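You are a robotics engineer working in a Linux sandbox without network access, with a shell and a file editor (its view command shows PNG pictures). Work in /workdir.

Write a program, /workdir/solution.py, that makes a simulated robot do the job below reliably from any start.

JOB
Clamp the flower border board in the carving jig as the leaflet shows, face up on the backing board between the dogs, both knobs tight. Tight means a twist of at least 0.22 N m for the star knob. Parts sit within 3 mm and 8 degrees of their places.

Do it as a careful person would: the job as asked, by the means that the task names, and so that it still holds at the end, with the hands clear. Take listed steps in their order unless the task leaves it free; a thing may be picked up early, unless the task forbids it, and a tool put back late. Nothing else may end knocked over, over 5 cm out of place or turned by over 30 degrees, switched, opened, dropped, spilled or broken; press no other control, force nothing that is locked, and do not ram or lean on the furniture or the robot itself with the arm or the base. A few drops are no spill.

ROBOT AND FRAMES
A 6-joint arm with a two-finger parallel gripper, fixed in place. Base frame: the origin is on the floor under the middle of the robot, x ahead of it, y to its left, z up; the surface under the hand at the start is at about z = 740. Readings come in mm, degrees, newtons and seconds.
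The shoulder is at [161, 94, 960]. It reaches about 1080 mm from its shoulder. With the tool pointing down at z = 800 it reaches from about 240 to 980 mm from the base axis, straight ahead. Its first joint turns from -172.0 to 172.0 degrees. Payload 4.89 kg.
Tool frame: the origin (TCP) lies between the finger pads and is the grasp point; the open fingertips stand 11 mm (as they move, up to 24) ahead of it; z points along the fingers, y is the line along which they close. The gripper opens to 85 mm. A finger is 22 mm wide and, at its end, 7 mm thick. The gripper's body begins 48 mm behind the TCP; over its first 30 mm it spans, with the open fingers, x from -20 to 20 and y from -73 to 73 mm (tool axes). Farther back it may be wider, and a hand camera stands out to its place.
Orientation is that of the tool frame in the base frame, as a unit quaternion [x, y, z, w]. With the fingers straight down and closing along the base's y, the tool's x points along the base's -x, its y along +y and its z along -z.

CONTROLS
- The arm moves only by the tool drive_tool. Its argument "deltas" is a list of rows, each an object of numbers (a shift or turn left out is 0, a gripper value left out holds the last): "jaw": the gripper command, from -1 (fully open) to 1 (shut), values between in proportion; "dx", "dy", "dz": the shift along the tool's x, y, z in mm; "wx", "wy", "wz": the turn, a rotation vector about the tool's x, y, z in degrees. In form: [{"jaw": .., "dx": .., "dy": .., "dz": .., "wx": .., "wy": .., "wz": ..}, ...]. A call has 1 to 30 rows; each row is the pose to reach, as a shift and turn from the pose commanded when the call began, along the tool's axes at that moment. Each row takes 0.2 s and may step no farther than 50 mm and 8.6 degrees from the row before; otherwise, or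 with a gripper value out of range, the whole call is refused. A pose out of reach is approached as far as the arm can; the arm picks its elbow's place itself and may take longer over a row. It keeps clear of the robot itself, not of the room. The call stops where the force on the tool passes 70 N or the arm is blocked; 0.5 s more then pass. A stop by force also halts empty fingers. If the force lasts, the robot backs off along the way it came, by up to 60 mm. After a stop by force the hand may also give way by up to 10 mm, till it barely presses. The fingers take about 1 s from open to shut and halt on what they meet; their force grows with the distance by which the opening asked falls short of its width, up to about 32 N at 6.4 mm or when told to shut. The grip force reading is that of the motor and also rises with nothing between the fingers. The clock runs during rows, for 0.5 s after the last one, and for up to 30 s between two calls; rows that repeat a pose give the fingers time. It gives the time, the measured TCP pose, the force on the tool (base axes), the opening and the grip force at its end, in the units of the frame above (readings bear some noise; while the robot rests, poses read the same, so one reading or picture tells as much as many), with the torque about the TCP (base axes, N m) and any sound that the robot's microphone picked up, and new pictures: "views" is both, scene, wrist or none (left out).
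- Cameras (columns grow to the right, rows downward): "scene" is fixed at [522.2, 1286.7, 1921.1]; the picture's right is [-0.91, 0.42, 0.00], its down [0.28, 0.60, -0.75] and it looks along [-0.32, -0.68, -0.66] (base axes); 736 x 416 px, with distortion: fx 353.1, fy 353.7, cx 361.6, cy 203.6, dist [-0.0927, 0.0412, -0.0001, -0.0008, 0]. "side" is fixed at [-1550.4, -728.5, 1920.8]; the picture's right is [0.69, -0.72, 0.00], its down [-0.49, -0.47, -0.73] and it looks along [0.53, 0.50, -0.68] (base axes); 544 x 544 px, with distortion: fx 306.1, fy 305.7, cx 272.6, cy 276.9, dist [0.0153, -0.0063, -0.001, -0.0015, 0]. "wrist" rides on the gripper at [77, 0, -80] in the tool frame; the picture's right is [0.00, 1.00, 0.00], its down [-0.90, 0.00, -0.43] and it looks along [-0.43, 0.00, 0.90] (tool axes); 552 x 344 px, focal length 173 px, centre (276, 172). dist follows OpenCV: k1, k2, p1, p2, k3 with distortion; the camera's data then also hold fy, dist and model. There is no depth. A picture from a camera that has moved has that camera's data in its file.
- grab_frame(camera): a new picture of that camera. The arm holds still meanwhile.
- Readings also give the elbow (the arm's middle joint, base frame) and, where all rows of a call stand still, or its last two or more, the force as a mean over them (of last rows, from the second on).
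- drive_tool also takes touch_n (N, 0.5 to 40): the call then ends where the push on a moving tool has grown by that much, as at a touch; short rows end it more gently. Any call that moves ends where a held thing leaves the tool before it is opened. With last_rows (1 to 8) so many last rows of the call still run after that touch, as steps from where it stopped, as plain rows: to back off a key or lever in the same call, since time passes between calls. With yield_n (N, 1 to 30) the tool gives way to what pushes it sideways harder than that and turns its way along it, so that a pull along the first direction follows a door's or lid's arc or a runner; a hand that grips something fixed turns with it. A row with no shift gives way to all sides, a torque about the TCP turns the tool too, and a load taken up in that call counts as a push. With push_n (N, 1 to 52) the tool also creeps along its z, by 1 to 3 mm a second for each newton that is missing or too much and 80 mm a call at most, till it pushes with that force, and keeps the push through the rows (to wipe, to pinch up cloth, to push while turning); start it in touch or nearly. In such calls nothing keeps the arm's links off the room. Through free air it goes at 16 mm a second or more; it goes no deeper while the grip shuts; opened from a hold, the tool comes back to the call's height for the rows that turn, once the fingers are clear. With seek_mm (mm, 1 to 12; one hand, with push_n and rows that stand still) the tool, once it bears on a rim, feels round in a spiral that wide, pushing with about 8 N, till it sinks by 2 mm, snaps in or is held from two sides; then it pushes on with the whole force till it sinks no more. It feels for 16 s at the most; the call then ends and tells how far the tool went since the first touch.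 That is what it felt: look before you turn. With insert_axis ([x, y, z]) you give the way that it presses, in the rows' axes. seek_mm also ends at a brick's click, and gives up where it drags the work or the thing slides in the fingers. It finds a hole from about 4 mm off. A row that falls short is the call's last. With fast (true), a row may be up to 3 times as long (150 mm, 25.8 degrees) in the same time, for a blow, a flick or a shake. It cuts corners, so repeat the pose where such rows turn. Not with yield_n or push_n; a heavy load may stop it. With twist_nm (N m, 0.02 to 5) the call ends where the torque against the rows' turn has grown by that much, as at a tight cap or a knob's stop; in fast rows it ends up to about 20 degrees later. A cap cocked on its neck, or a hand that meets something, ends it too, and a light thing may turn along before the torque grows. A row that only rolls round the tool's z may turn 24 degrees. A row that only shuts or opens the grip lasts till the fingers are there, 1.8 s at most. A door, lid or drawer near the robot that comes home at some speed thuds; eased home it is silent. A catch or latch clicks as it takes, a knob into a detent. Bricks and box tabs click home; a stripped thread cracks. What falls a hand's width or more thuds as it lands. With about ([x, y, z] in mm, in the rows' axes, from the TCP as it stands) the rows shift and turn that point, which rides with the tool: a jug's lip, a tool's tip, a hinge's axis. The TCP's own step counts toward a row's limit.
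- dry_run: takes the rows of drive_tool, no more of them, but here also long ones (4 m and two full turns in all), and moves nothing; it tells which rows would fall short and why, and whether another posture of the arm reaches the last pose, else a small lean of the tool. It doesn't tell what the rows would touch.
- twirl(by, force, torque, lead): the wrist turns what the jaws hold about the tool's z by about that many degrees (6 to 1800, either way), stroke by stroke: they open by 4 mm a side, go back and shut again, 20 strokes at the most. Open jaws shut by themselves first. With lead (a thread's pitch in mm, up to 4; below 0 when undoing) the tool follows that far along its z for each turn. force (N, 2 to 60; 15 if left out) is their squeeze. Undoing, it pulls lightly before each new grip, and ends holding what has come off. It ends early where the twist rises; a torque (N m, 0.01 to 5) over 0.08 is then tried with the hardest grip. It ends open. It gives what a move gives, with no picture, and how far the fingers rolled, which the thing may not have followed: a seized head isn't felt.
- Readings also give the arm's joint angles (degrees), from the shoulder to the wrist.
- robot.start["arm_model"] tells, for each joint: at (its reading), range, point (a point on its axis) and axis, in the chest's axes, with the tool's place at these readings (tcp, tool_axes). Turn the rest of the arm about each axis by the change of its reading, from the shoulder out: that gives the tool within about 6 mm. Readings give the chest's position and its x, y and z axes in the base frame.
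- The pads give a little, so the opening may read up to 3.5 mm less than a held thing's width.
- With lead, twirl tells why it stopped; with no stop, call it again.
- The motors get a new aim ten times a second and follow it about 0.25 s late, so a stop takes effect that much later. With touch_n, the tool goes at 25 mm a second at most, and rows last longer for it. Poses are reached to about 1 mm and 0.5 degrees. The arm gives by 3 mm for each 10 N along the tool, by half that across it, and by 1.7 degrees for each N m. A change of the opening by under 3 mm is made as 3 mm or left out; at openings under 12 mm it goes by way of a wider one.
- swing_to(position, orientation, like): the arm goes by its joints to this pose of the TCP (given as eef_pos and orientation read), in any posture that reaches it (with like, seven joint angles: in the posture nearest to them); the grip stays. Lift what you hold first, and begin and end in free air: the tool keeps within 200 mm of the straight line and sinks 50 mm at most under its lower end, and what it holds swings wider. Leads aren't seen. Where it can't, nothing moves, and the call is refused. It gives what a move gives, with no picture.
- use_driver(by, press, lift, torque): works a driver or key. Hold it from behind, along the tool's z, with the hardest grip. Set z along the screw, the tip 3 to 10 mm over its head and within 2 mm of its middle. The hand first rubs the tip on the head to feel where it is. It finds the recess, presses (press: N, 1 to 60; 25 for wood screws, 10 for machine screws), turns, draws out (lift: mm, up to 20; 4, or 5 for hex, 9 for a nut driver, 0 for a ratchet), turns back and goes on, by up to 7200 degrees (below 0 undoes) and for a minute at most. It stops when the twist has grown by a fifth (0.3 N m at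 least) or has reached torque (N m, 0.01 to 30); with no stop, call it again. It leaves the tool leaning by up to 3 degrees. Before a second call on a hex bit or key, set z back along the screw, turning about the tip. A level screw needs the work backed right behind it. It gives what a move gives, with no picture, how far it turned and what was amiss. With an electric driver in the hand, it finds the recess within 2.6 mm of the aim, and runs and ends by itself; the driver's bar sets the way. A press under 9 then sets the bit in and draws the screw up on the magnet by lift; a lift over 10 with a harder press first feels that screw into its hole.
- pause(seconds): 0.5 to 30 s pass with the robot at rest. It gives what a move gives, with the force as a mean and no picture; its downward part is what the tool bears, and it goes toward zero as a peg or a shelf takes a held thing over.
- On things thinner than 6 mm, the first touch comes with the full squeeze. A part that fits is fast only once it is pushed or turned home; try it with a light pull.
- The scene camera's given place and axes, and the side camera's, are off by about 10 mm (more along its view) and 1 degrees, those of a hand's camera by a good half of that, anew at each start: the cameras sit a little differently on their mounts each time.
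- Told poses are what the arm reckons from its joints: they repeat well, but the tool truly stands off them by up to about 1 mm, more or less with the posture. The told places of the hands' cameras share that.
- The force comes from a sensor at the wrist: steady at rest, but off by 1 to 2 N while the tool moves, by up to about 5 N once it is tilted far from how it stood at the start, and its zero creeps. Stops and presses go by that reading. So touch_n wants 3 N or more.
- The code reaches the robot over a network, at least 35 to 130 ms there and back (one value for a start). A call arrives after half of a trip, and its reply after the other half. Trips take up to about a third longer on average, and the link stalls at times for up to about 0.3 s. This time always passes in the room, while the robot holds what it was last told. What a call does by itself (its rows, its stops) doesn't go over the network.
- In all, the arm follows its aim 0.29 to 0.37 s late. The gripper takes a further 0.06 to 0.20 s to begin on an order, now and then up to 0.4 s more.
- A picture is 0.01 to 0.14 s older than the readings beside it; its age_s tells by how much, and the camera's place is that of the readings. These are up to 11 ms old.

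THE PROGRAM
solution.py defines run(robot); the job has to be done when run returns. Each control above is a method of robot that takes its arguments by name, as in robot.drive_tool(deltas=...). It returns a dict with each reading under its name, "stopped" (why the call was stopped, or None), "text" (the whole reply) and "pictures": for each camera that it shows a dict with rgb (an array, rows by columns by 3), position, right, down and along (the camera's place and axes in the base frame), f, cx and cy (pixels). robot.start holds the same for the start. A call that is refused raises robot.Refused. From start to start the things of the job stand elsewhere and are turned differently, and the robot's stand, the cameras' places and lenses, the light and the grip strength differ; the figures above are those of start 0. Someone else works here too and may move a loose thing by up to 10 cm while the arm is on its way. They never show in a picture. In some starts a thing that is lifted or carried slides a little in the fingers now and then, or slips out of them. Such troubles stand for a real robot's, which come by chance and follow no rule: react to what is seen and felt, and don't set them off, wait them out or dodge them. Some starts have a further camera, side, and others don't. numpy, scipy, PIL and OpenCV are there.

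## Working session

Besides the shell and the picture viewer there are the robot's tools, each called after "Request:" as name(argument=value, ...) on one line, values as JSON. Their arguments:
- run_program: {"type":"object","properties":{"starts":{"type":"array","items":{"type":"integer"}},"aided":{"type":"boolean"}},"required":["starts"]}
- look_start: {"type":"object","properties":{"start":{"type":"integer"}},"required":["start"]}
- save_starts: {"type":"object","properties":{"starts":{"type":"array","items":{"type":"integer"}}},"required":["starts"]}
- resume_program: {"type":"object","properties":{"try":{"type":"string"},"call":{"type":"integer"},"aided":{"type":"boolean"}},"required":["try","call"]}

Start 0 reads:
t: 0.0
eef_pos: [409.8, -180.0, 1064.4]
orientation: [0.001, 1.0, 0.0, -0.001]
ft_force: [0.0, 0.0, 0.0]
ft_torque: [0.0, 0.0, 0.0]
gripper_width: 85.1
grasp_force: 0.0
joint angles: [-47.1, -16.0, 0.0, 115.1, 99.1, 90.1, -47.0]
elbow: [-14.1, 90.1, 1368.9]
chest position: [-0.0, -0.2, 959.8]
chest axes: [[1.0, -0.0002, 0.0], [0.0002, 1.0, 0.0], [0.0, 0.0, 1.0]]
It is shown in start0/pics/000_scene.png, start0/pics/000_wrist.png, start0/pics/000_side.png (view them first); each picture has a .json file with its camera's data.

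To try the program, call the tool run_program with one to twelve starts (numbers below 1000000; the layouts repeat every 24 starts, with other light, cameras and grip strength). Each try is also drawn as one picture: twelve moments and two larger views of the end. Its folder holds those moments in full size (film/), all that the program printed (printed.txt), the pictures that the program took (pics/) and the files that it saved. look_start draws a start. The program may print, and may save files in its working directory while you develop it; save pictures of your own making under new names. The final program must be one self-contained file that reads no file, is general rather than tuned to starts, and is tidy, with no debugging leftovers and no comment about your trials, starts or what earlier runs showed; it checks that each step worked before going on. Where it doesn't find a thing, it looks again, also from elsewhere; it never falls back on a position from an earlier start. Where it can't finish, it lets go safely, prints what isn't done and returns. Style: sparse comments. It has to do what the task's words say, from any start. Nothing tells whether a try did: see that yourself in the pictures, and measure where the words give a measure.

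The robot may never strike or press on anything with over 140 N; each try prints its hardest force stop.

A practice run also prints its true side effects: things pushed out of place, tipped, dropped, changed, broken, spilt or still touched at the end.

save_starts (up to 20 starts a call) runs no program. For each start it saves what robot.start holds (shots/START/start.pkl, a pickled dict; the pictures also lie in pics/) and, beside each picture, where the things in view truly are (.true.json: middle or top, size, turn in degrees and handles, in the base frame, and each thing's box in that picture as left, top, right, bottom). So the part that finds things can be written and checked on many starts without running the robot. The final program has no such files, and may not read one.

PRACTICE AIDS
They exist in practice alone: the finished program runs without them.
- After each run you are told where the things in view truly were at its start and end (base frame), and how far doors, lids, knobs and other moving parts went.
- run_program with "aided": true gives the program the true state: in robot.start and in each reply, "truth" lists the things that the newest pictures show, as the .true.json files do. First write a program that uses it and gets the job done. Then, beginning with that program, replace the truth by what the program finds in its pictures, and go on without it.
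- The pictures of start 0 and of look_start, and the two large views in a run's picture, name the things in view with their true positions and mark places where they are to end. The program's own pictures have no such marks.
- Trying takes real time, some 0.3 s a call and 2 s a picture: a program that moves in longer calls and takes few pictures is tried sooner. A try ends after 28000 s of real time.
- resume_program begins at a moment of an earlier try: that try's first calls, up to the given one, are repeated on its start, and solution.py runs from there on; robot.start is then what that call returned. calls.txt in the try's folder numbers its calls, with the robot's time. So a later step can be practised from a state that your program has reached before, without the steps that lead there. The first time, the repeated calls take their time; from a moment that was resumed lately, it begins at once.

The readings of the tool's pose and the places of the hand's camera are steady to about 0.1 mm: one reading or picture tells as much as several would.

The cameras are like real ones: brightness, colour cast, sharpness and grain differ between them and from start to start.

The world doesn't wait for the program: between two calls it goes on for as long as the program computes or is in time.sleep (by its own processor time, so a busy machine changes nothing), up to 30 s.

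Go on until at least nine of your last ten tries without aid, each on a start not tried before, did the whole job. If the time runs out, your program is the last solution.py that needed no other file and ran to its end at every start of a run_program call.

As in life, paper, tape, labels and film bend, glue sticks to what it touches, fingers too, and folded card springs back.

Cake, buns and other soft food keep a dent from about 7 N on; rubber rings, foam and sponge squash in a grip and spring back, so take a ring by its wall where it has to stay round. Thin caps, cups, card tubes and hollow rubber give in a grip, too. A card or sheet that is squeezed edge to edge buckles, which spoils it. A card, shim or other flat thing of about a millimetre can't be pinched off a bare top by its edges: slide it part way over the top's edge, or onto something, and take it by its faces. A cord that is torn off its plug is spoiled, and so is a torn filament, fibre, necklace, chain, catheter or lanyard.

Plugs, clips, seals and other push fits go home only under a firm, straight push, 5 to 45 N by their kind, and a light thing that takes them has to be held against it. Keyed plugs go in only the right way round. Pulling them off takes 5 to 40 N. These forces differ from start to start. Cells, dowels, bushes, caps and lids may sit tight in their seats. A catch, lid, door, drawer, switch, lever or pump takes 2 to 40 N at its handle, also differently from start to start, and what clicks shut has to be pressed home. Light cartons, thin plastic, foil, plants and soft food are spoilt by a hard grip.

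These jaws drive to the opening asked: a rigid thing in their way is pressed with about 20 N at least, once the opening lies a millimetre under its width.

```bash
cd /workdir; ls -laR . | head -50; for f in start0/pics/*.json; do echo $f; cat $f; echo; done
```

```text
.:
total 16
drwxr-xr-x  4 agent agent 4096 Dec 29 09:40 .
drwxr-xr-x 22 root  root  4096 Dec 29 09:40 ..
drwxr-xr-x  2 agent agent 4096 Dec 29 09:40 pics
drwxr-xr-x  3 agent agent 4096 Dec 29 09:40 start0

./pics:
total 8
drwxr-xr-x 2 agent agent 4096 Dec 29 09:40 .
drwxr-xr-x 4 agent agent 4096 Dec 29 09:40 ..

./start0:
total 12
drwxr-xr-x 3 agent agent 4096 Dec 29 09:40 .
drwxr-xr-x 4 agent agent 4096 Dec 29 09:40 ..
drwxr-xr-x 2 agent agent 4096 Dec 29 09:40 pics

./start0/pics:
total 1380
drwxr-xr-x 2 agent agent   4096 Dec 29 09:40 .
drwxr-xr-x 3 agent agent   4096 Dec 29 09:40 ..
-rw-r--r-- 1 agent agent    277 Jan  1  1970 000_scene.json
-rw-r--r-- 1 agent agent 516801 Jan  1  1970 000_scene.png
-rw-r--r-- 1 agent agent    277 Jan  1  1970 000_side.json
-rw-r--r-- 1 agent agent 503482 Jan  1  1970 000_side.png
-rw-r--r-- 1 agent agent    195 Jan  1  1970 000_wrist.json
-rw-r--r-- 1 agent agent 364834 Jan  1  1970 000_wrist.png
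start0/pics/000_scene.json
{"position": [522.2, 1286.7, 1921.1], "right": [-0.9065, 0.4222, 0.0], "down": [0.2772, 0.5951, -0.7543], "along": [-0.3185, -0.6838, -0.6565], "f": 353.1, "cx": 361.6, "cy": 203.6, "fy": 353.7, "dist": [-0.0927, 0.0412, -0.0001, -0.0008, 0], "model": "radial", "age_s": 0.041}
start0/pics/000_side.json
{"position": [-1550.4, -728.5, 1920.8], "right": [0.689, -0.7248, 0.0], "down": [-0.4936, -0.4692, -0.7322], "along": [0.5307, 0.5045, -0.6811], "f": 306.1, "cx": 272.6, "cy": 276.9, "fy": 305.7, "dist": [0.0153, -0.0063, -0.001, -0.0015, 0], "model": "radial", "age_s": 0.019}
start0/pics/000_wrist.json
{"position": [332.6, -180.0, 1144.0], "right": [0.0022, 1.0, -0.0005], "down": [0.9034, -0.0018, 0.4287], "along": [0.4287, -0.0014, -0.9034], "f": 172.9, "cx": 276.0, "cy": 172.0, "age_s": 0.03}
```

View /workdir/start0/pics/000_scene.png

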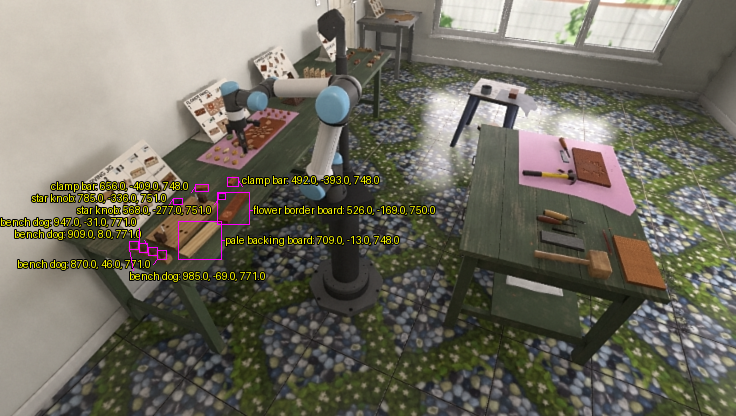

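View /workdir/start0/pics/000_wrist.png

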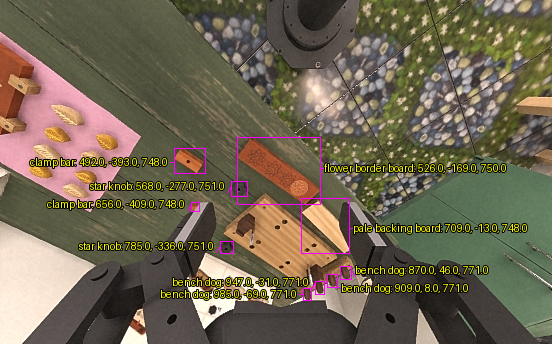

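View /workdir/start0/pics/000_side.png

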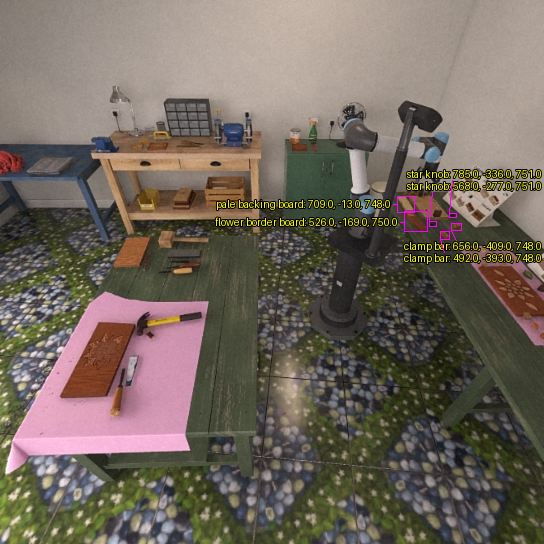

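Request:
save_starts(starts=[0,1,2,3,4,5,6,7,8,9,10,11,12,13,14,15,16,17,18,19])

```text
shots/0: start.pkl, pics/000_scene.true.json, pics/000_wrist.true.json, pics/000_side.true.json
shots/1: start.pkl, pics/000_scene.true.json, pics/000_wrist.true.json, pics/000_side.true.json
shots/2: start.pkl, pics/000_scene.true.json, pics/000_wrist.true.json, pics/000_side.true.json
shots/3: start.pkl, pics/000_scene.true.json, pics/000_wrist.true.json, pics/000_side.true.json
shots/4: start.pkl, pics/000_scene.true.json, pics/000_wrist.true.json, pics/000_side.true.json
shots/5: start.pkl, pics/000_scene.true.json, pics/000_wrist.true.json, pics/000_side.true.json
shots/6: start.pkl, pics/000_scene.true.json, pics/000_wrist.true.json, pics/000_side.true.json
shots/7: start.pkl, pics/000_scene.true.json, pics/000_wrist.true.json, pics/000_side.true.json
shots/8: start.pkl, pics/000_scene.true.json, pics/000_wrist.true.json, pics/000_side.true.json
shots/9: start.pkl, pics/000_scene.true.json, pics/000_wrist.true.json, pics/000_side.true.json
shots/10: start.pkl, pics/000_scene.true.json, pics/000_wrist.true.json, pics/000_side.true.json
shots/11: start.pkl, pics/000_scene.true.json, pics/000_wrist.true.json, pics/000_side.true.json
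shots/12: start.pkl, pics/000_scene.true.json, pics/000_wrist.true.json, pics/000_side.true.json
shots/13: start.pkl, pics/000_scene.true.json, pics/000_wrist.true.json, pics/000_side.true.json
shots/14: start.pkl, pics/000_scene.true.json, pics/000_wrist.true.json, pics/000_side.true.json
shots/15: start.pkl, pics/000_scene.true.json, pics/000_wrist.true.json, pics/000_side.true.json
shots/16: start.pkl, pics/000_scene.true.json, pics/000_wrist.true.json, pics/000_side.true.json
shots/17: start.pkl, pics/000_scene.true.json, pics/000_wrist.true.json, pics/000_side.true.json
shots/18: start.pkl, pics/000_scene.true.json, pics/000_wrist.true.json, pics/000_side.true.json
shots/19: start.pkl, pics/000_scene.true.json, pics/000_wrist.true.json, pics/000_side.true.json
```

Request:
save_starts(starts=[20,21,22,23])

```text
shots/20: start.pkl, pics/000_scene.true.json, pics/000_wrist.true.json, pics/000_side.true.json
shots/21: start.pkl, pics/000_scene.true.json, pics/000_wrist.true.json, pics/000_side.true.json
shots/22: start.pkl, pics/000_scene.true.json, pics/000_wrist.true.json, pics/000_side.true.json
shots/23: start.pkl, pics/000_scene.true.json, pics/000_wrist.true.json, pics/000_side.true.json
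```

```bash
cd /workdir; ls shots/0 shots/0/pics; cat shots/0/pics/000_wrist.true.json; echo; python3 -c "
import pickle,pprint
d=pickle.load(open('shots/0/start.pkl','rb'))
for k,v in d.items():
    if k=='pictures':
        for c,p in v.items(): print(c,{a:(b.shape if hasattr(b,'shape') and b.ndim>1 else b) for a,b in p.items()})
    else: print(k,':',v)
"; nproc; free -g; python3 -V; pip list 2>/dev/null
```

```text
shots/0:
pics
start.pkl

shots/0/pics:
000_scene.json
000_scene.png
000_scene.true.json
000_side.json
000_side.png
000_side.true.json
000_wrist.json
000_wrist.png
000_wrist.true.json
{"time_s": 0.0, "things": [{"name": "pale backing board", "centre": [709.0, -13.0, 748.0], "size": [220.0, 56.0, 16.0], "yaw": -138.0, "tilt": 0, "foot_top_z": [740.0, 756.0], "box": [301, 198, 349, 253]}, {"name": "flower border board", "centre": [526.0, -169.0, 750.0], "size": [220.0, 56.0, 20.0], "yaw": -128.0, "tilt": 0, "foot_top_z": [740.0, 760.0], "box": [237, 137, 320, 204]}, {"name": "bench dog", "centre": [870.0, 46.0, 771.0], "size": [24.0, 24.0, 50.0], "yaw": 45.0, "tilt": 0, "foot_top_z": [746.0, 796.0], "box": [340, 266, 351, 279]}, {"name": "bench dog", "centre": [909.0, 8.0, 771.0], "size": [24.0, 24.0, 50.0], "yaw": 45.0, "tilt": 0, "foot_top_z": [746.0, 796.0], "box": [327, 274, 337, 287]}, {"name": "bench dog", "centre": [947.0, -31.0, 771.0], "size": [24.0, 24.0, 50.0], "yaw": 45.0, "tilt": 0, "foot_top_z": [746.0, 796.0], "box": [315, 281, 324, 294]}, {"name": "bench dog", "centre": [985.0, -69.0, 771.0], "size": [24.0, 24.0, 50.0], "yaw": 45.0, "tilt": 0, "foot_top_z": [746.0, 796.0], "box": [303, 288, 311, 300]}, {"name": "clamp bar", "centre": [656.0, -409.0, 748.0], "size": [60.0, 28.0, 16.0], "yaw": 165.0, "tilt": 0, "foot_top_z": [740.0, 756.0], "box":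 [191, 202, 199, 211]}, {"name": "clamp bar", "centre": [492.0, -393.0, 748.0], "size": [60.0, 28.0, 16.0], "yaw": 51.0, "tilt": 0, "foot_top_z": [740.0, 756.0], "box": [174, 148, 205, 173]}, {"name": "star knob", "centre": [568.0, -277.0, 751.0], "size": [34.0, 40.0, 22.0], "yaw": 140.0, "tilt": 0, "foot_top_z": [740.0, 762.0], "box": [231, 181, 247, 196]}, {"name": "star knob", "centre": [785.0, -336.0, 751.0], "size": [34.0, 40.0, 22.0], "yaw": 80.0, "tilt": 0, "foot_top_z": [740.0, 762.0], "box": [220, 241, 233, 253]}]}
stopped : None
text : t: 0.0
eef_pos: [409.8, -180.0, 1064.4]
orientation: [0.001, 1.0, 0.0, -0.001]
ft_force: [0.0, 0.0, 0.0]
ft_torque: [0.0, 0.0, 0.0]
gripper_width: 85.1
grasp_force: 0.0
joint angles: [-47.1, -16.0, 0.0, 115.1, 99.1, 90.1, -47.0]
elbow: [-14.1, 90.1, 1368.9]
chest position: [-0.0, -0.2, 959.8]
chest axes: [[1.0, -0.0002, 0.0], [0.0002, 1.0, 0.0], [0.0, 0.0, 1.0]]
t : 0.0
eef_pos : [409.8, -180.0, 1064.4]
orientation : [0.001, 1.0, 0.0, -0.001]
ft_force : [0.0, 0.0, 0.0]
ft_torque : [0.0, 0.0, 0.0]
gripper_width : 85.1
grasp_force : 0.0
joint angles : [-47.1, -16.0, 0.0, 115.1, 99.1, 90.1, -47.0]
elbow : [-14.1, 90.1, 1368.9]
chest position : [-0.0, -0.2, 959.8]
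chest axes : [[1.0, -0.0002, 0.0], [0.0002, 1.0, 0.0], [0.0, 0.0, 1.0]]
scene {'position': array([ 522.2, 1286.7, 1921.1]), 'right': array([-0.9065,  0.4222,  0.    ]), 'down': array([ 0.2772,  0.5951, -0.7543]), 'along': array([-0.3185, -0.6838, -0.6565]), 'f': 353.1, 'cx': 361.6, 'cy': 203.6, 'fy': 353.7, 'dist': array([-0.0927,  0.0412, -0.0001, -0.0008,  0.    ]), 'model': 'radial', 'age_s': 0.041, 'rgb': (416, 736, 3)}
wrist {'position': array([ 332.6, -180. , 1144. ]), 'right': array([ 2.2e-03,  1.0e+00, -5.0e-04]), 'down': array([ 0.9034, -0.0018,  0.4287]), 'along': array([ 0.4287, -0.0014, -0.9034]), 'f': 172.9, 'cx': 276.0, 'cy': 172.0, 'age_s': 0.03, 'rgb': (344, 552, 3)}
side {'position': array([-1550.4,  -728.5,  1920.8]), 'right': array([ 0.689 , -0.7248,  0.    ]), 'down': array([-0.4936, -0.4692, -0.7322]), 'along': array([ 0.5307,  0.5045, -0.6811]), 'f': 306.1, 'cx': 272.6, 'cy': 276.9, 'fy': 305.7, 'dist': array([ 0.0153, -0.0063, -0.001 , -0.0015,  0.    ]), 'model': 'radial', 'age_s': 0.019, 'rgb': (544, 544, 3)}
arm_model : {'at': [-47.05, -15.96, 0.0, 115.07, 99.05, 90.08, -46.97], 'range': [[-170.0, 170.0], [-95.0, 112.0], [0.0, 0.0], [2.0, 164.0], [-66.0, 273.0], [-170.0, 170.0], [-175.0, 175.0]], 'point': [[60.0, 0.0, 0.0], [161.0, 94.0, 0.0], [161.0, 94.0, 0.0], [-14.5, 90.3, 408.6], [249.2, -193.0, 346.6], [342.2, -106.5, 346.6], [410.2, -179.7, 246.5]], 'axis': [[0.0, 0.0, 1.0], [0.732, 0.6813, 0.0], [0.0, 0.0, 0.0], [0.732, 0.6813, 0.0], [-0.732, -0.6813, 0.0], [-0.6813, 0.732, 0.0009], [-0.0017, -0.0003, -1.0]], 'slides': [False, False, False, False, False, False, False], 'tcp': [409.9, -179.7, 104.4], 'tool_axes': [[-1.0, 0.0015, 0.0017], [0.0015, 1.0, -0.0003], [-0.0017, -0.0003, -1.0]]}
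2
               total        used        free      shared  buff/cache   available
Mem:               3           0           3           0           0           3
Swap:              0           0           0
Python 3.13.15
```

```bash
cd /workdir; mkdir -p v; python3 -c "
import pickle,numpy as np,cv2
for g in range(4):
    ims=[]
    for s in range(g*6,g*6+6):
        d=pickle.load(open(f'shots/{s}/start.pkl','rb'))
        im=d['pictures']['wrist']['rgb'][:,:,::-1].copy()
        print(s,im.shape,d['eef_pos'],d['orientation'],d['pictures']['wrist']['f'],list(d['pictures']), d['pictures']['scene']['rgb'].shape)
        im=cv2.resize(im,(828,516),interpolation=cv2.INTER_CUBIC)
        cv2.putText(im,str(s),(10,30),0,1,(0,255,255),2)
        ims.append(im)
    cv2.imwrite(f'v/w{g}.png',np.vstack([np.hstack(ims[i:i+2]) for i in (0,2,4)]))
"
```

```text
0 (344, 552, 3) [409.8, -180.0, 1064.4] [0.001, 1.0, 0.0, -0.001] 172.9 ['scene', 'wrist', 'side'] (416, 736, 3)
1 (344, 552, 3) [560.0, 172.7, 1054.3] [0.0, 1.0, 0.0, 0.0] 172.9 ['scene', 'wrist', 'side'] (416, 736, 3)
2 (344, 552, 3) [353.2, -533.1, 1058.4] [-0.001, 1.0, 0.001, -0.001] 172.9 ['scene', 'wrist', 'side'] (416, 736, 3)
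3 (344, 552, 3) [382.3, 284.0, 1075.5] [0.0, 1.0, 0.0, 0.0] 172.9 ['scene', 'wrist', 'side'] (416, 736, 3)
4 (344, 552, 3) [494.1, 182.6, 1117.9] [0.0, 1.0, 0.0, 0.0] 172.9 ['scene', 'wrist', 'side'] (416, 736, 3)
5 (344, 552, 3) [481.7, 183.4, 1124.5] [0.0, 1.0, 0.0, 0.0] 172.9 ['scene', 'wrist', 'side'] (416, 736, 3)
6 (344, 552, 3) [624.4, -145.8, 1072.1] [-0.001, 1.0, -0.001, 0.0] 172.9 ['scene', 'wrist', 'side'] (416, 736, 3)
7 (344, 552, 3) [509.4, -352.4, 1056.4] [0.0, 1.0, 0.0, 0.0] 172.9 ['scene', 'wrist', 'side'] (416, 736, 3)
8 (344, 552, 3) [338.1, -510.4, 1117.6] [0.0, 1.0, 0.0, 0.0] 172.9 ['scene', 'wrist', 'side'] (416, 736, 3)
9 (344, 552, 3) [583.8, 191.1, 1089.2] [0.0, 1.0, 0.0, 0.0] 172.9 ['scene', 'wrist', 'side'] (416, 736, 3)
10 (344, 552, 3) [-34.7, -574.7, 1034.5] [0.0, 1.0, 0.0, 0.0] 172.9 ['scene', 'wrist', 'side'] (416, 736, 3)
11 (344, 552, 3) [440.5, -388.2, 1030.6] [0.0, 1.0, 0.0, 0.0] 172.9 ['scene', 'wrist', 'side'] (416, 736, 3)
12 (344, 552, 3) [323.9, -431.7, 1068.8] [0.0, 1.0, 0.0, 0.0] 172.9 ['scene', 'wrist', 'side'] (416, 736, 3)
13 (344, 552, 3) [549.8, -110.1, 1089.5] [-0.001, 1.0, 0.0, 0.001] 172.9 ['scene', 'wrist', 'side'] (416, 736, 3)
14 (344, 552, 3) [571.7, -17.9, 1118.5] [0.0, 1.0, 0.0, 0.0] 172.9 ['scene', 'wrist', 'side'] (416, 736, 3)
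15 (344, 552, 3) [497.5, -243.3, 1097.6] [0.0, 1.0, -0.001, -0.001] 172.9 ['scene', 'wrist', 'side'] (416, 736, 3)
16 (344, 552, 3) [537.4, 55.5, 1053.8] [0.001, 1.0, 0.0, -0.001] 172.9 ['scene', 'wrist', 'side'] (416, 736, 3)
17 (344, 552, 3) [552.8, 88.7, 1088.8] [0.0, 1.0, 0.0, 0.0] 172.9 ['scene', 'wrist', 'side'] (416, 736, 3)
18 (344, 552, 3) [318.0, -438.8, 1118.8] [0.0, 1.0, 0.0, 0.0] 172.9 ['scene', 'wrist', 'side'] (416, 736, 3)
19 (344, 552, 3) [532.9, 330.9, 1055.8] [-0.001, 1.0, 0.0, -0.001] 172.9 ['scene', 'wrist', 'side'] (416, 736, 3)
20 (344, 552, 3) [479.0, -321.8, 1100.7] [0.001, 1.0, 0.0, 0.0] 172.9 ['scene', 'wrist', 'side'] (416, 736, 3)
21 (344, 552, 3) [447.6, -206.5, 1084.3] [0.0, 1.0, -0.001, -0.001] 172.9 ['scene', 'wrist', 'side'] (416, 736, 3)
22 (344, 552, 3) [329.3, -383.8, 1039.3] [0.0, 1.0, 0.0, 0.0] 172.9 ['scene', 'wrist', 'side'] (416, 736, 3)
23 (344, 552, 3) [627.1, -127.3, 1043.1] [0.0, 1.0, 0.0, 0.0] 172.9 ['scene', 'wrist', 'side'] (416, 736, 3)
```

View /workdir/v/w0.png

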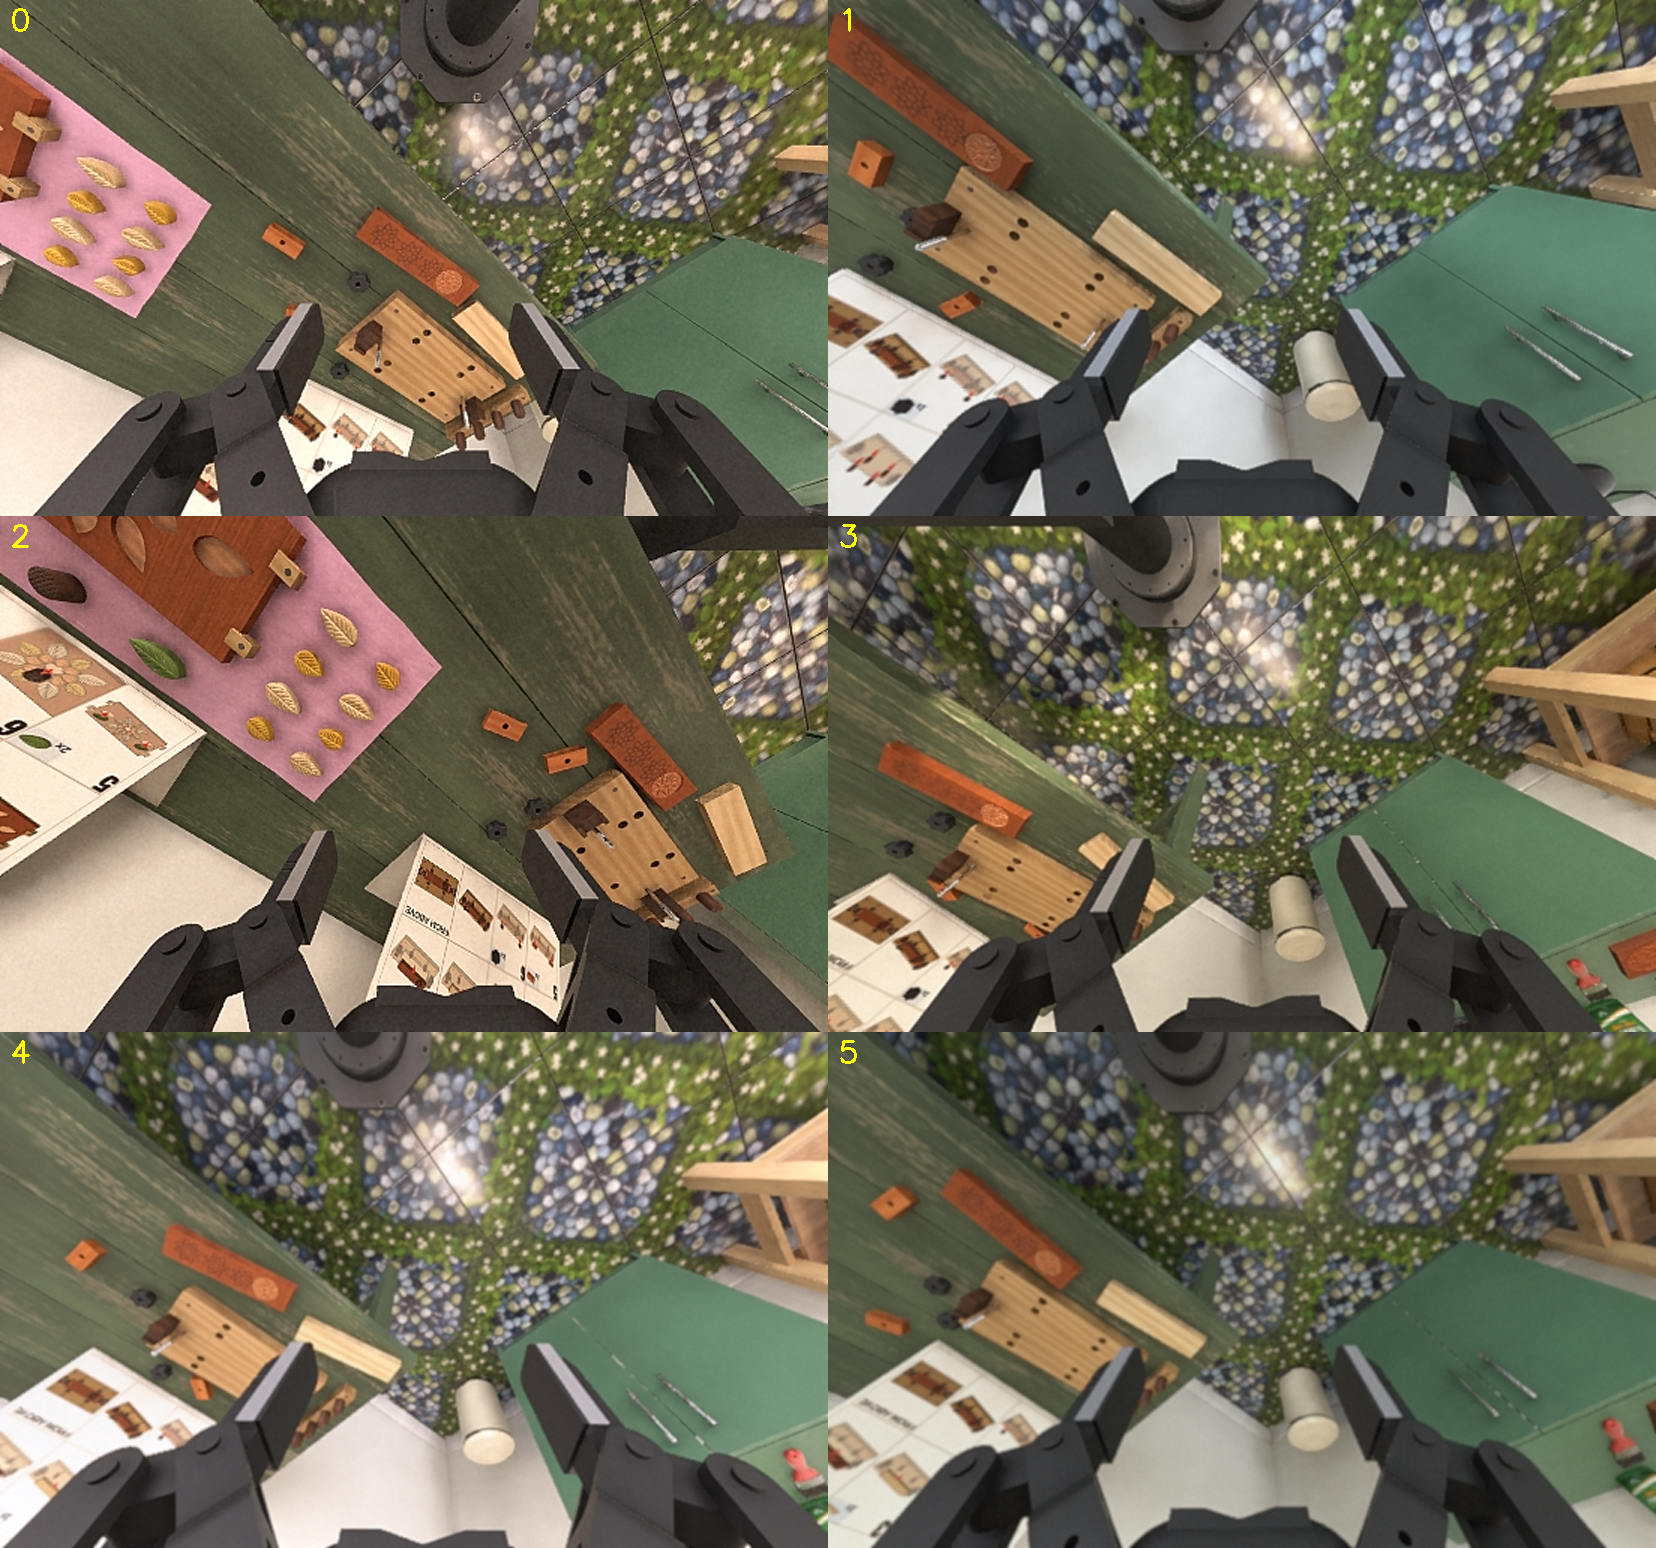

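View /workdir/v/w1.png

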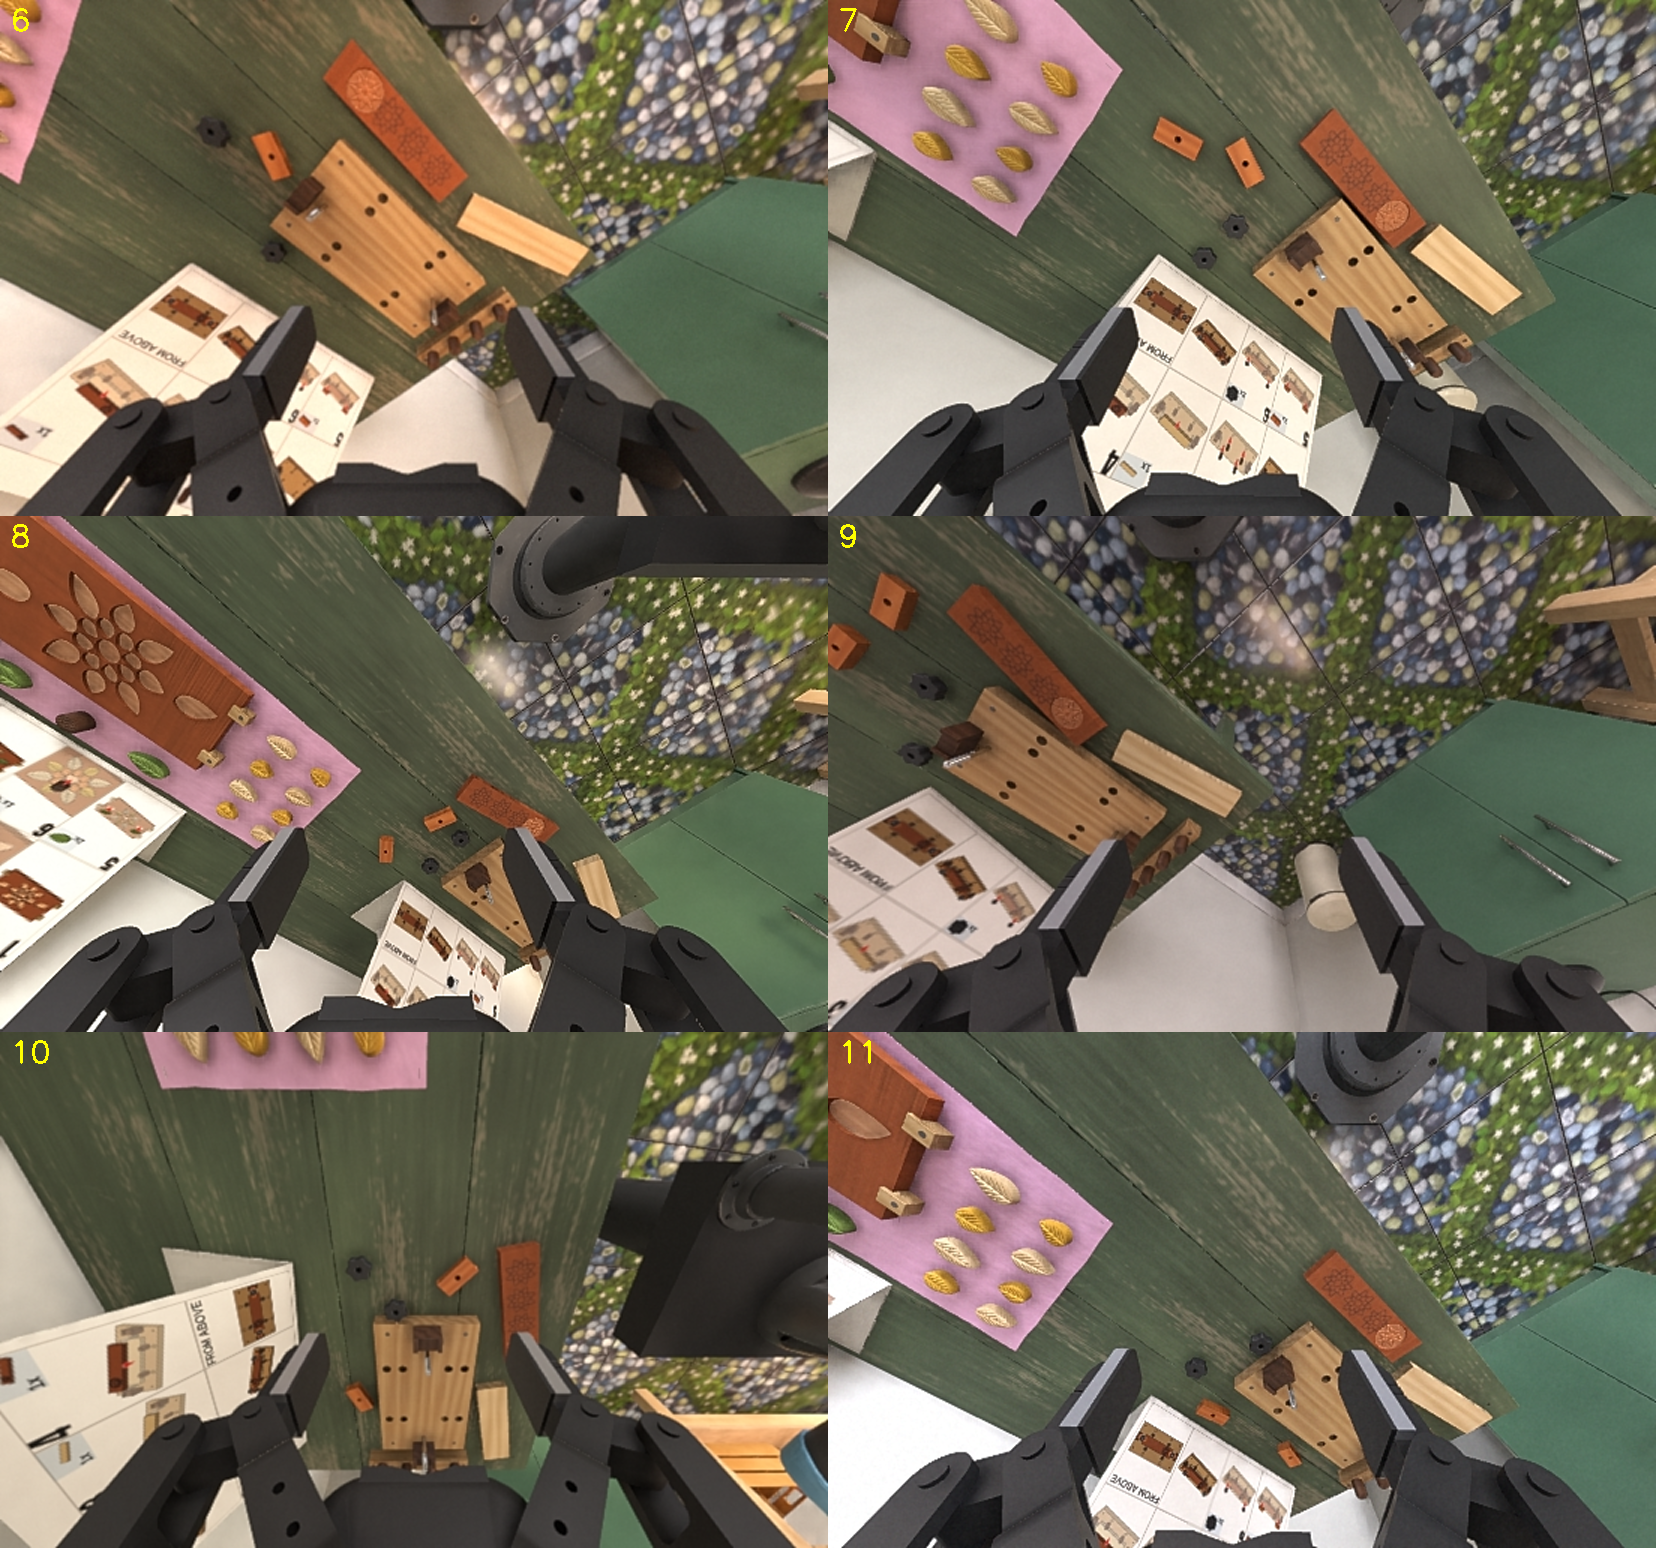

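```bash
cd /workdir; python3 -c "
import json,pickle,numpy as np
for s in range(24):
    d=pickle.load(open(f'shots/{s}/start.pkl','rb'))
    th={}
    for c in ('scene','wrist','side'):
        try: j=json.load(open(f'shots/{s}/pics/000_{c}.true.json'))
        except: continue
        for t in j['things']: th[(t['name'],tuple(t['centre']))]=t
    dogs=[t for k,t in th.items() if k[0]=='bench dog']
    print('---',s,d['eef_pos'],'sh',d['arm_model']['point'][1],d['chest position'],d['joint angles'])
    if len(dogs)==4:
        P=np.array([t['centre'] for t in dogs]); o=P.mean(0); a=np.radians(dogs[0]['yaw'])
        R=np.array([[np.cos(a),np.sin(a)],[-np.sin(a),np.cos(a)]])
        print(' rack',o,dogs[0]['yaw'],'robot',(R@(-o[:2])).round(), 'hand',(R@(np.array(d['eef_pos'][:2])-o[:2])).round())
        print('  ',[ (k[0][:6],*(R@(np.array(t['centre'][:2])-o[:2])).round().astype(int).tolist(),int((t['yaw']-dogs[0]['yaw']+180)%360-180)) for k,t in th.items() if k[0]!='bench dog'], {tuple(t['size']) for t in th.values()} if s<3 else '')
    else: print(' ',[(k,t['yaw']) for k,t in th.items()])
"
```

```text
--- 0 [409.8, -180.0, 1064.4] sh [161.0, 94.0, 0.0] [-0.0, -0.2, 959.8] [-47.1, -16.0, 0.0, 115.1, 99.1, 90.1, -47.0]
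 rack [927.75 -11.5  771.  ] 45.0 robot [-648.  664.] hand [-485.  247.]
   [('pale b', -156, 154, 177), ('flower', -395, 173, -173), ('clamp ', -473, -89, 120), ('clamp ', -578, 38, 6), ('star k', -442, 67, 95), ('star k', -330, -129, 35)] {(60.0, 28.0, 16.0), (24.0, 24.0, 50.0), (220.0, 56.0, 20.0), (220.0, 56.0, 16.0), (34.0, 40.0, 22.0)}
--- 1 [560.0, 172.7, 1054.3] sh [49.4, 137.6, 0.0] [0.1, 0.1, 960.0] [4.4, 4.0, 0.0, 98.9, 102.9, 90.0, 4.4]
 rack [857.  -11.5 771. ] 45.0 robot [-598.  614.] hand [-80. 340.]
   [('pale b', -90, 156, -178), ('flower', -434, 132, 179), ('clamp ', -301, -164, 68), ('clamp ', -481, -5, 90), ('star k', -403, -39, 22), ('star k', -427, -173, 12)] {(60.0, 28.0, 16.0), (24.0, 24.0, 50.0), (220.0, 56.0, 20.0), (220.0, 56.0, 16.0), (34.0, 40.0, 22.0)}
--- 2 [353.2, -533.1, 1058.4] sh [192.6, 38.3, 0.0] [0.1, -0.1, 959.8] [-73.9, 14.8, 0.0, 85.6, 100.3, 90.0, -74.0]
 rack [786.25 -11.25 771.  ] 45.0 robot [-548.  564.] hand [-675.  -63.]
   [('pale b', -99, 190, 175), ('flower', -361, 135, -175), ('clamp ', -567, 13, 23), ('clamp ', -451, 48, -117), ('star k', -409, -37, 2), ('star k', -421, -117, 23), ('short ', -743, -60, 172), ('long p', -743, -125, 12), ('short ', -743, -190, -169), ('long p', -828, -60, 178), ('short ', -828, -125, 5), ('long p', -828, -190, -3)] {(60.0, 28.0, 16.0), (42.0, 32.0, 17.0), (24.0, 24.0, 50.0), (56.0, 32.0, 17.0), (220.0, 56.0, 20.0), (220.0, 56.0, 16.0), (34.0, 40.0, 22.0)}
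--- 3 [382.3, 284.0, 1075.5] sh [5.6, 126.8, 0.0] [0.0, 0.1, 960.2] [23.2, -10.7, 0.0, 109.5, 98.9, 90.0, 23.2]
 rack [927.75 -11.5  771.  ] 45.0 robot [-648.  664.] hand [-177.  595.]
   [('pale b', -98, 180, 168), ('flower', -425, 143, -176), ('clamp ', -360, -123, 140), ('clamp ', -147, -127, -21), ('star k', -425, 60, 17), ('star k', -460, -64, -4)] 
--- 4 [494.1, 182.6, 1117.9] sh [44.9, 137.2, 0.0] [-0.1, 0.3, 960.1] [6.3, -5.4, 0.0, 98.8, 93.4, 90.0, 6.3]
 rack [963.   -46.75 771.  ] 45.0 robot [-648.  714.] hand [-169.  494.]
   [('pale b', -72, 194, 14), ('flower', -337, 186, -167), ('clamp ', -539, 22, -101), ('clamp ', -244, -132, 130), ('star k', -429, 14, -31), ('star k', -328, -147, -98)] 
--- 5 [481.7, 183.4, 1124.5] sh [44.1, 137.1, 0.0] [-0.2, 0.1, 960.0] [6.6, -7.0, 0.0, 99.3, 92.3, 90.0, 6.6]
 rack [892.25 -46.75 771.  ] 45.0 robot [-598.  664.] hand [-128.  453.]
   [('pale b', -103, 180, -174), ('flower', -379, 160, 174), ('clamp ', -486, -203, 16), ('clamp ', -545, 66, 73), ('star k', -396, -103, -30), ('star k', -441, -37, -23)] 
--- 6 [624.4, -145.8, 1072.1] sh [124.2, 122.1, 0.0] [-0.0, 0.1, 960.0] [-27.7, 10.9, 0.0, 88.4, 99.3, 90.1, -27.8]
 rack [892.25 -47.   771.  ] 45.0 robot [-598.  664.] hand [-259.  120.]
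   [('pale b', -76, 193, 21), ('flower', -328, 164, -1), ('clamp ', -556, 176, -85), ('clamp ', -434, 8, -30), ('star k', -349, -120, 34), ('star k', -507, -22, 30)] 
--- 7 [509.4, -352.4, 1056.4] sh [168.3, 85.5, 0.0] [-0.1, 0.0, 960.1] [-51.7, 9.7, 0.0, 92.2, 101.9, 90.0, -51.7]
 rack [857.   -11.25 771.  ] 45.0 robot [-598.  614.] hand [-487.    5.]
   [('pale b', -123, 173, -170), ('flower', -364, 134, -178), ('clamp ', -592, -8, 16), ('clamp ', -507, 33, 164), ('star k', -453, -42, -84), ('star k', -451, -116, -77), ('carvin', -295, -257, -178), ('short ', -743, -60, 172), ('long p', -743, -125, 12), ('short ', -743, -190, -169)] 
--- 8 [338.1, -510.4, 1117.6] sh [193.1, 36.3, 0.0] [0.1, 0.0, 960.0] [-74.8, 10.0, 0.0, 82.7, 92.8, 90.0, -74.8]
 rack [ 963.   -117.25  771.  ] 45.0 robot [-598.  764.] hand [-720.  164.]
   [('pale b', -83, 168, -16), ('flower', -426, 149, -167), ('clamp ', -533, -100, -49), ('clamp ', -509, 38, -107), ('star k', -445, 38, -23), ('star k', -434, -61, 113), ('short ', -743, -60, 172), ('long p', -828, -60, 178)] 
--- 9 [583.8, 191.1, 1089.2] sh [45.2, 137.2, 0.0] [-0.0, 0.0, 959.9] [6.2, 7.1, 0.0, 90.3, 97.3, 90.0, 6.2]
 rack [892.25  24.   771.  ] 45.0 robot [-648.  614.] hand [-100.  336.]
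   [('pale b', -86, 173, 13), ('flower', -342, 156, 167), ('clamp ', -552, -1, -101), ('clamp ', -516, 108, 92), ('star k', -444, 32, -27), ('star k', -423, -97, -99)] 
--- 10 [-34.7, -574.7, 1034.5] sh [187.3, -53.2, 0.0] [-0.1, -0.1, 959.9] [-112.7, 11.9, 0.0, 92.7, 104.6, 90.0, -112.7]
 rack [ 498. -564.  771.] 0.0 robot [-498.  564.] hand [-533.  -11.]
   [('pale b', -117, 159, -170), ('flower', -396, 163, -169), ('clamp ', -456, 56, -44), ('clamp ', -195, -117, 25), ('star k', -397, -41, 74), ('star k', -470, -94, -139), ('short ', -743, -60, 172), ('long p', -743, -125, 12), ('short ', -743, -190, -169), ('long p', -828, -60, 178), ('short ', -828, -125, 5), ('long p', -743, -255, 10)] 
--- 11 [440.5, -388.2, 1030.6] sh [179.3, 69.4, 0.0] [0.0, -0.2, 960.0] [-59.8, 6.8, 0.0, 99.4, 106.2, 90.0, -59.8]
 rack [927.75 -82.   771.  ] 45.0 robot [-598.  714.] hand [-561.  128.]
   [('pale b', -78, 165, -169), ('flower', -340, 174, -178), ('clamp ', -351, -164, -168), ('clamp ', -149, -142, -15), ('star k', -408, 16, -173), ('star k', -450, -99, -157), ('short ', -743, -60, 172), ('long p', -743, -125, 12), ('long p', -828, -60, 178)] 
--- 12 [323.9, -431.7, 1068.8] sh [192.6, 38.2, 0.0] [-0.0, 0.0, 960.0] [-73.9, 0.4, 0.0, 100.5, 100.9, 90.0, -74.0]
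 rack [751.   -46.75 771.  ] 45.0 robot [-498.  564.] hand [-574.   30.]
   [('pale b', -150, 181, 178), ('flower', -381, 156, 41), ('clamp ', -473, -194, -85), ('clamp ', -498, -53, 132), ('star k', -433, -21, 6), ('star k', -390, -123, -59), ('short ', -743, -60, 172), ('long p', -743, -125, 12), ('long p', -828, -60, 178), ('short ', -743, -190, -169), ('short ', -828, -125, 5)] 
--- 13 [549.8, -110.1, 1089.5] sh [125.2, 121.7, 0.0] [-0.0, 0.1, 960.0] [-28.2, -0.6, 0.0, 98.5, 97.9, 89.9, -28.3]
 rack [892.25  24.   771.  ] 45.0 robot [-648.  614.] hand [-337.  147.]
   [('pale b', -87, 173, 20), ('flower', -367, 178, 172), ('clamp ', -460, 67, -58), ('clamp ', -583, 37, 117), ('star k', -458, -20, -42), ('star k', -451, -98, -28)] 
--- 14 [571.7, -17.9, 1118.5] sh [100.7, 131.9, 0.0] [-0.1, 0.0, 960.0] [-17.2, 0.3, 0.0, 93.2, 93.6, 90.0, -17.1]
 rack [ 857. -153.  771.] 45.0 robot [-498.  714.] hand [-106.  297.]
   [('pale b', -65, 188, -179), ('flower', -349, 167, -156), ('clamp ', -387, -137, 124), ('clamp ', -534, 6, 46), ('star k', -440, 7, -29), ('star k', -485, -160, 17)] 
--- 15 [497.5, -243.3, 1097.6] sh [156.8, 98.4, 0.0] [0.0, -0.1, 960.0] [-44.5, -0.9, 0.0, 97.6, 96.7, 90.1, -44.6]
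 rack [ 857. -153.  771.] 45.0 robot [-498.  714.] hand [-318.  190.]
   [('pale b', -122, 176, 161), ('flower', -387, 154, 177), ('clamp ', -295, -169, -107), ('clamp ', -574, -165, -160), ('star k', -484, 18, -72), ('star k', -460, -72, -31)] 
--- 16 [537.4, 55.5, 1053.8] sh [82.8, 136.1, 0.0] [-0.0, 0.1, 960.1] [-9.5, -2.7, 0.0, 105.7, 103.0, 90.0, -9.5]
 rack [ 892.25 -117.5   771.  ] 45.0 robot [-548.  714.] hand [-129.  373.]
   [('pale b', -79, 194, 3), ('flower', -365, 167, 178), ('clamp ', -440, 87, -180), ('clamp ', -563, 61, 59), ('star k', -464, 18, -20), ('star k', -469, -78, 141)] 
--- 17 [552.8, 88.7, 1088.8] sh [72.8, 137.4, 0.0] [-0.1, 0.2, 960.1] [-5.3, -0.8, 0.0, 98.7, 97.9, 90.0, -5.4]
 rack [892.25 -47.   771.  ] 45.0 robot [-598.  664.] hand [-144.  336.]
   [('pale b', -93, 188, -168), ('flower', -376, 136, -176), ('clamp ', -548, 45, -89), ('clamp ', -240, -136, 161), ('star k', -424, 27, -17), ('star k', -401, -49, 20)] 
--- 18 [318.0, -438.8, 1118.8] sh [193.2, 36.2, 0.0] [-0.1, 0.0, 960.0] [-74.8, 0.0, 0.0, 93.5, 93.4, 90.0, -74.8]
 rack [821.75  24.   771.  ] 45.0 robot [-598.  564.] hand [-683.   29.]
   [('pale b', -117, 191, 176), ('flower', -365, 160, -157), ('clamp ', -604, -4, -128), ('clamp ', -536, 126, -146), ('star k', -459, -84, -22), ('star k', -382, -120, 129), ('short ', -743, -60, 172), ('long p', -743, -125, 12), ('long p', -828, -60, 178), ('short ', -828, -125, 5), ('short ', -743, -190, -169)] 
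--- 19 [532.9, 330.9, 1055.8] sh [9.4, 128.4, 0.0] [0.0, 0.1, 960.1] [21.5, 10.5, 0.0, 91.3, 101.8, 89.9, 21.5]
 rack [664. 548. 771.] 90.0 robot [-548.  664.] hand [-217.  131.]
   [('pale b', -102, 157, 174), ('flower', -371, 152, -174), ('clamp ', -472, -70, 42), ('clamp ', -569, 82, 74), ('star k', -399, 17, -2), ('star k', -412, -146, 174)] 
--- 20 [479.0, -321.8, 1100.7] sh [169.1, 84.5, 0.0] [0.1, -0.0, 960.1] [-52.2, 2.9, 0.0, 93.2, 96.0, 90.0, -52.2]
 rack [857.   -11.25 771.  ] 45.0 robot [-598.  614.] hand [-487.   48.]
   [('pale b', -73, 153, -178), ('flower', -346, 168, -180), ('clamp ', -517, 13, 148), ('clamp ', -271, -137, 15), ('star k', -345, -136, 27), ('star k', -425, -61, -152), ('short ', -743, -60, 172)] 
--- 21 [447.6, -206.5, 1084.3] sh [158.8, 96.3, 0.0] [0.0, 0.0, 960.1] [-45.7, -9.5, 0.0, 107.2, 97.8, 90.1, -45.7]
 rack [857. -82. 771.] 45.0 robot [-548.  664.] hand [-378.  201.]
   [('pale b', -114, 183, -180), ('flower', -356, 177, 166), ('clamp ', -529, -115, 13), ('clamp ', -311, -134, -59), ('star k', -458, 11, 88), ('star k', -448, -90, 57)] 
--- 22 [329.3, -383.8, 1039.3] sh [190.9, 43.6, 0.0] [-0.0, -0.1, 960.1] [-71.6, -3.9, 0.0, 109.1, 105.2, 90.0, -71.6]
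 rack [857. -82. 771.] 45.0 robot [-548.  664.] hand [-587.  160.]
   [('pale b', -94, 194, 174), ('flower', -342, 165, -172), ('clamp ', -544, 122, 145), ('clamp ', -334, -133, -97), ('star k', -450, 81, 100), ('star k', -409, 13, -5), ('short ', -743, -60, 172), ('long p', -828, -60, 178), ('long p', -743, -125, 12)] 
--- 23 [627.1, -127.3, 1043.1] sh [120.5, 124.0, 0.0] [0.1, 0.1, 959.9] [-26.0, 11.5, 0.0, 92.0, 103.5, 90.0, -25.9]
 rack [ 927.75 -152.75  771.  ] 45.0 robot [-548.  764.] hand [-195.  231.]
   [('pale b', -81, 158, 6), ('flower', -390, 158, 4), ('clamp ', -435, 77, 151), ('clamp ', -407, -111, 163), ('star k', -425, -36, 16), ('star k', -499, -3, -18)] 
```

Request:
look_start(start=10)

```text
t: 0.0
eef_pos: [-34.7, -574.7, 1034.5]
orientation: [0.0, 1.0, 0.0, 0.0]
ft_force: [0.0, 0.0, 0.0]
ft_torque: [0.0, 0.0, 0.0]
gripper_width: 85.2
grasp_force: 0.1
joint angles: [-112.7, 11.9, 0.0, 92.7, 104.6, 90.0, -112.7]
elbow: [33.0, -84.0, 1376.0]
chest position: [-0.1, -0.1, 959.9]
chest axes: [[1.0, 0.0, 0.0], [0.0, 1.0, 0.0], [0.0, 0.0, 1.0]]
pictures: runs/003_start10/pics/000_scene.png, runs/003_start10/pics/000_wrist.png, runs/003_start10/pics/000_side.png
```

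View /workdir/runs/003_start10/pics/000_scene.png

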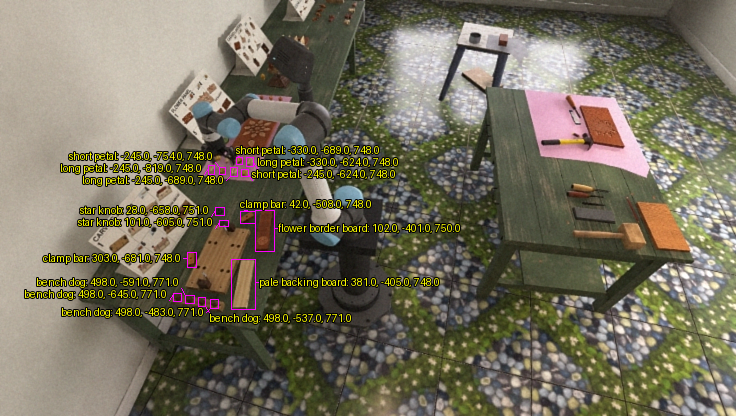

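```bash
cd /workdir; cat shots/7/pics/000_wrist.true.json | python3 -m json.tool | grep -A22 carvin; ls runs runs/*; python3 -c "import cv2,scipy,numpy;print(cv2.__version__,scipy.__version__,numpy.__version__)"; python3 -c "import matplotlib" ; python3 -c "import torch"; python3 -c "import sklearn"
```

```text
            "name": "carving jig leaflet",
            "centre": [
                830.0,
                -402.0,
                873.0
            ],
            "size": [
                420.0,
                193.0,
                265.0
            ],
            "yaw": -133.0,
            "tilt": 0,
            "foot_top_z": [
                740.0,
                1005.0
            ],
            "box": [
                169,
                170,
                330,
                341
            ]
runs:
003_start10

runs/003_start10:
pics
4.12.0 1.16.1 2.3.5Traceback (most recent call last):
  File "<string>", line 1, in <module>
    import matplotlib
ModuleNotFoundError: No module named 'matplotlib'
Traceback (most recent call last):
  File "<string>", line 1, in <module>
    import torch
ModuleNotFoundError: No module named 'torch'
Traceback (most recent call last):
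  File "<string>", line 1, in <module>
    import sklearn
ModuleNotFoundError: No module named 'sklearn'
```

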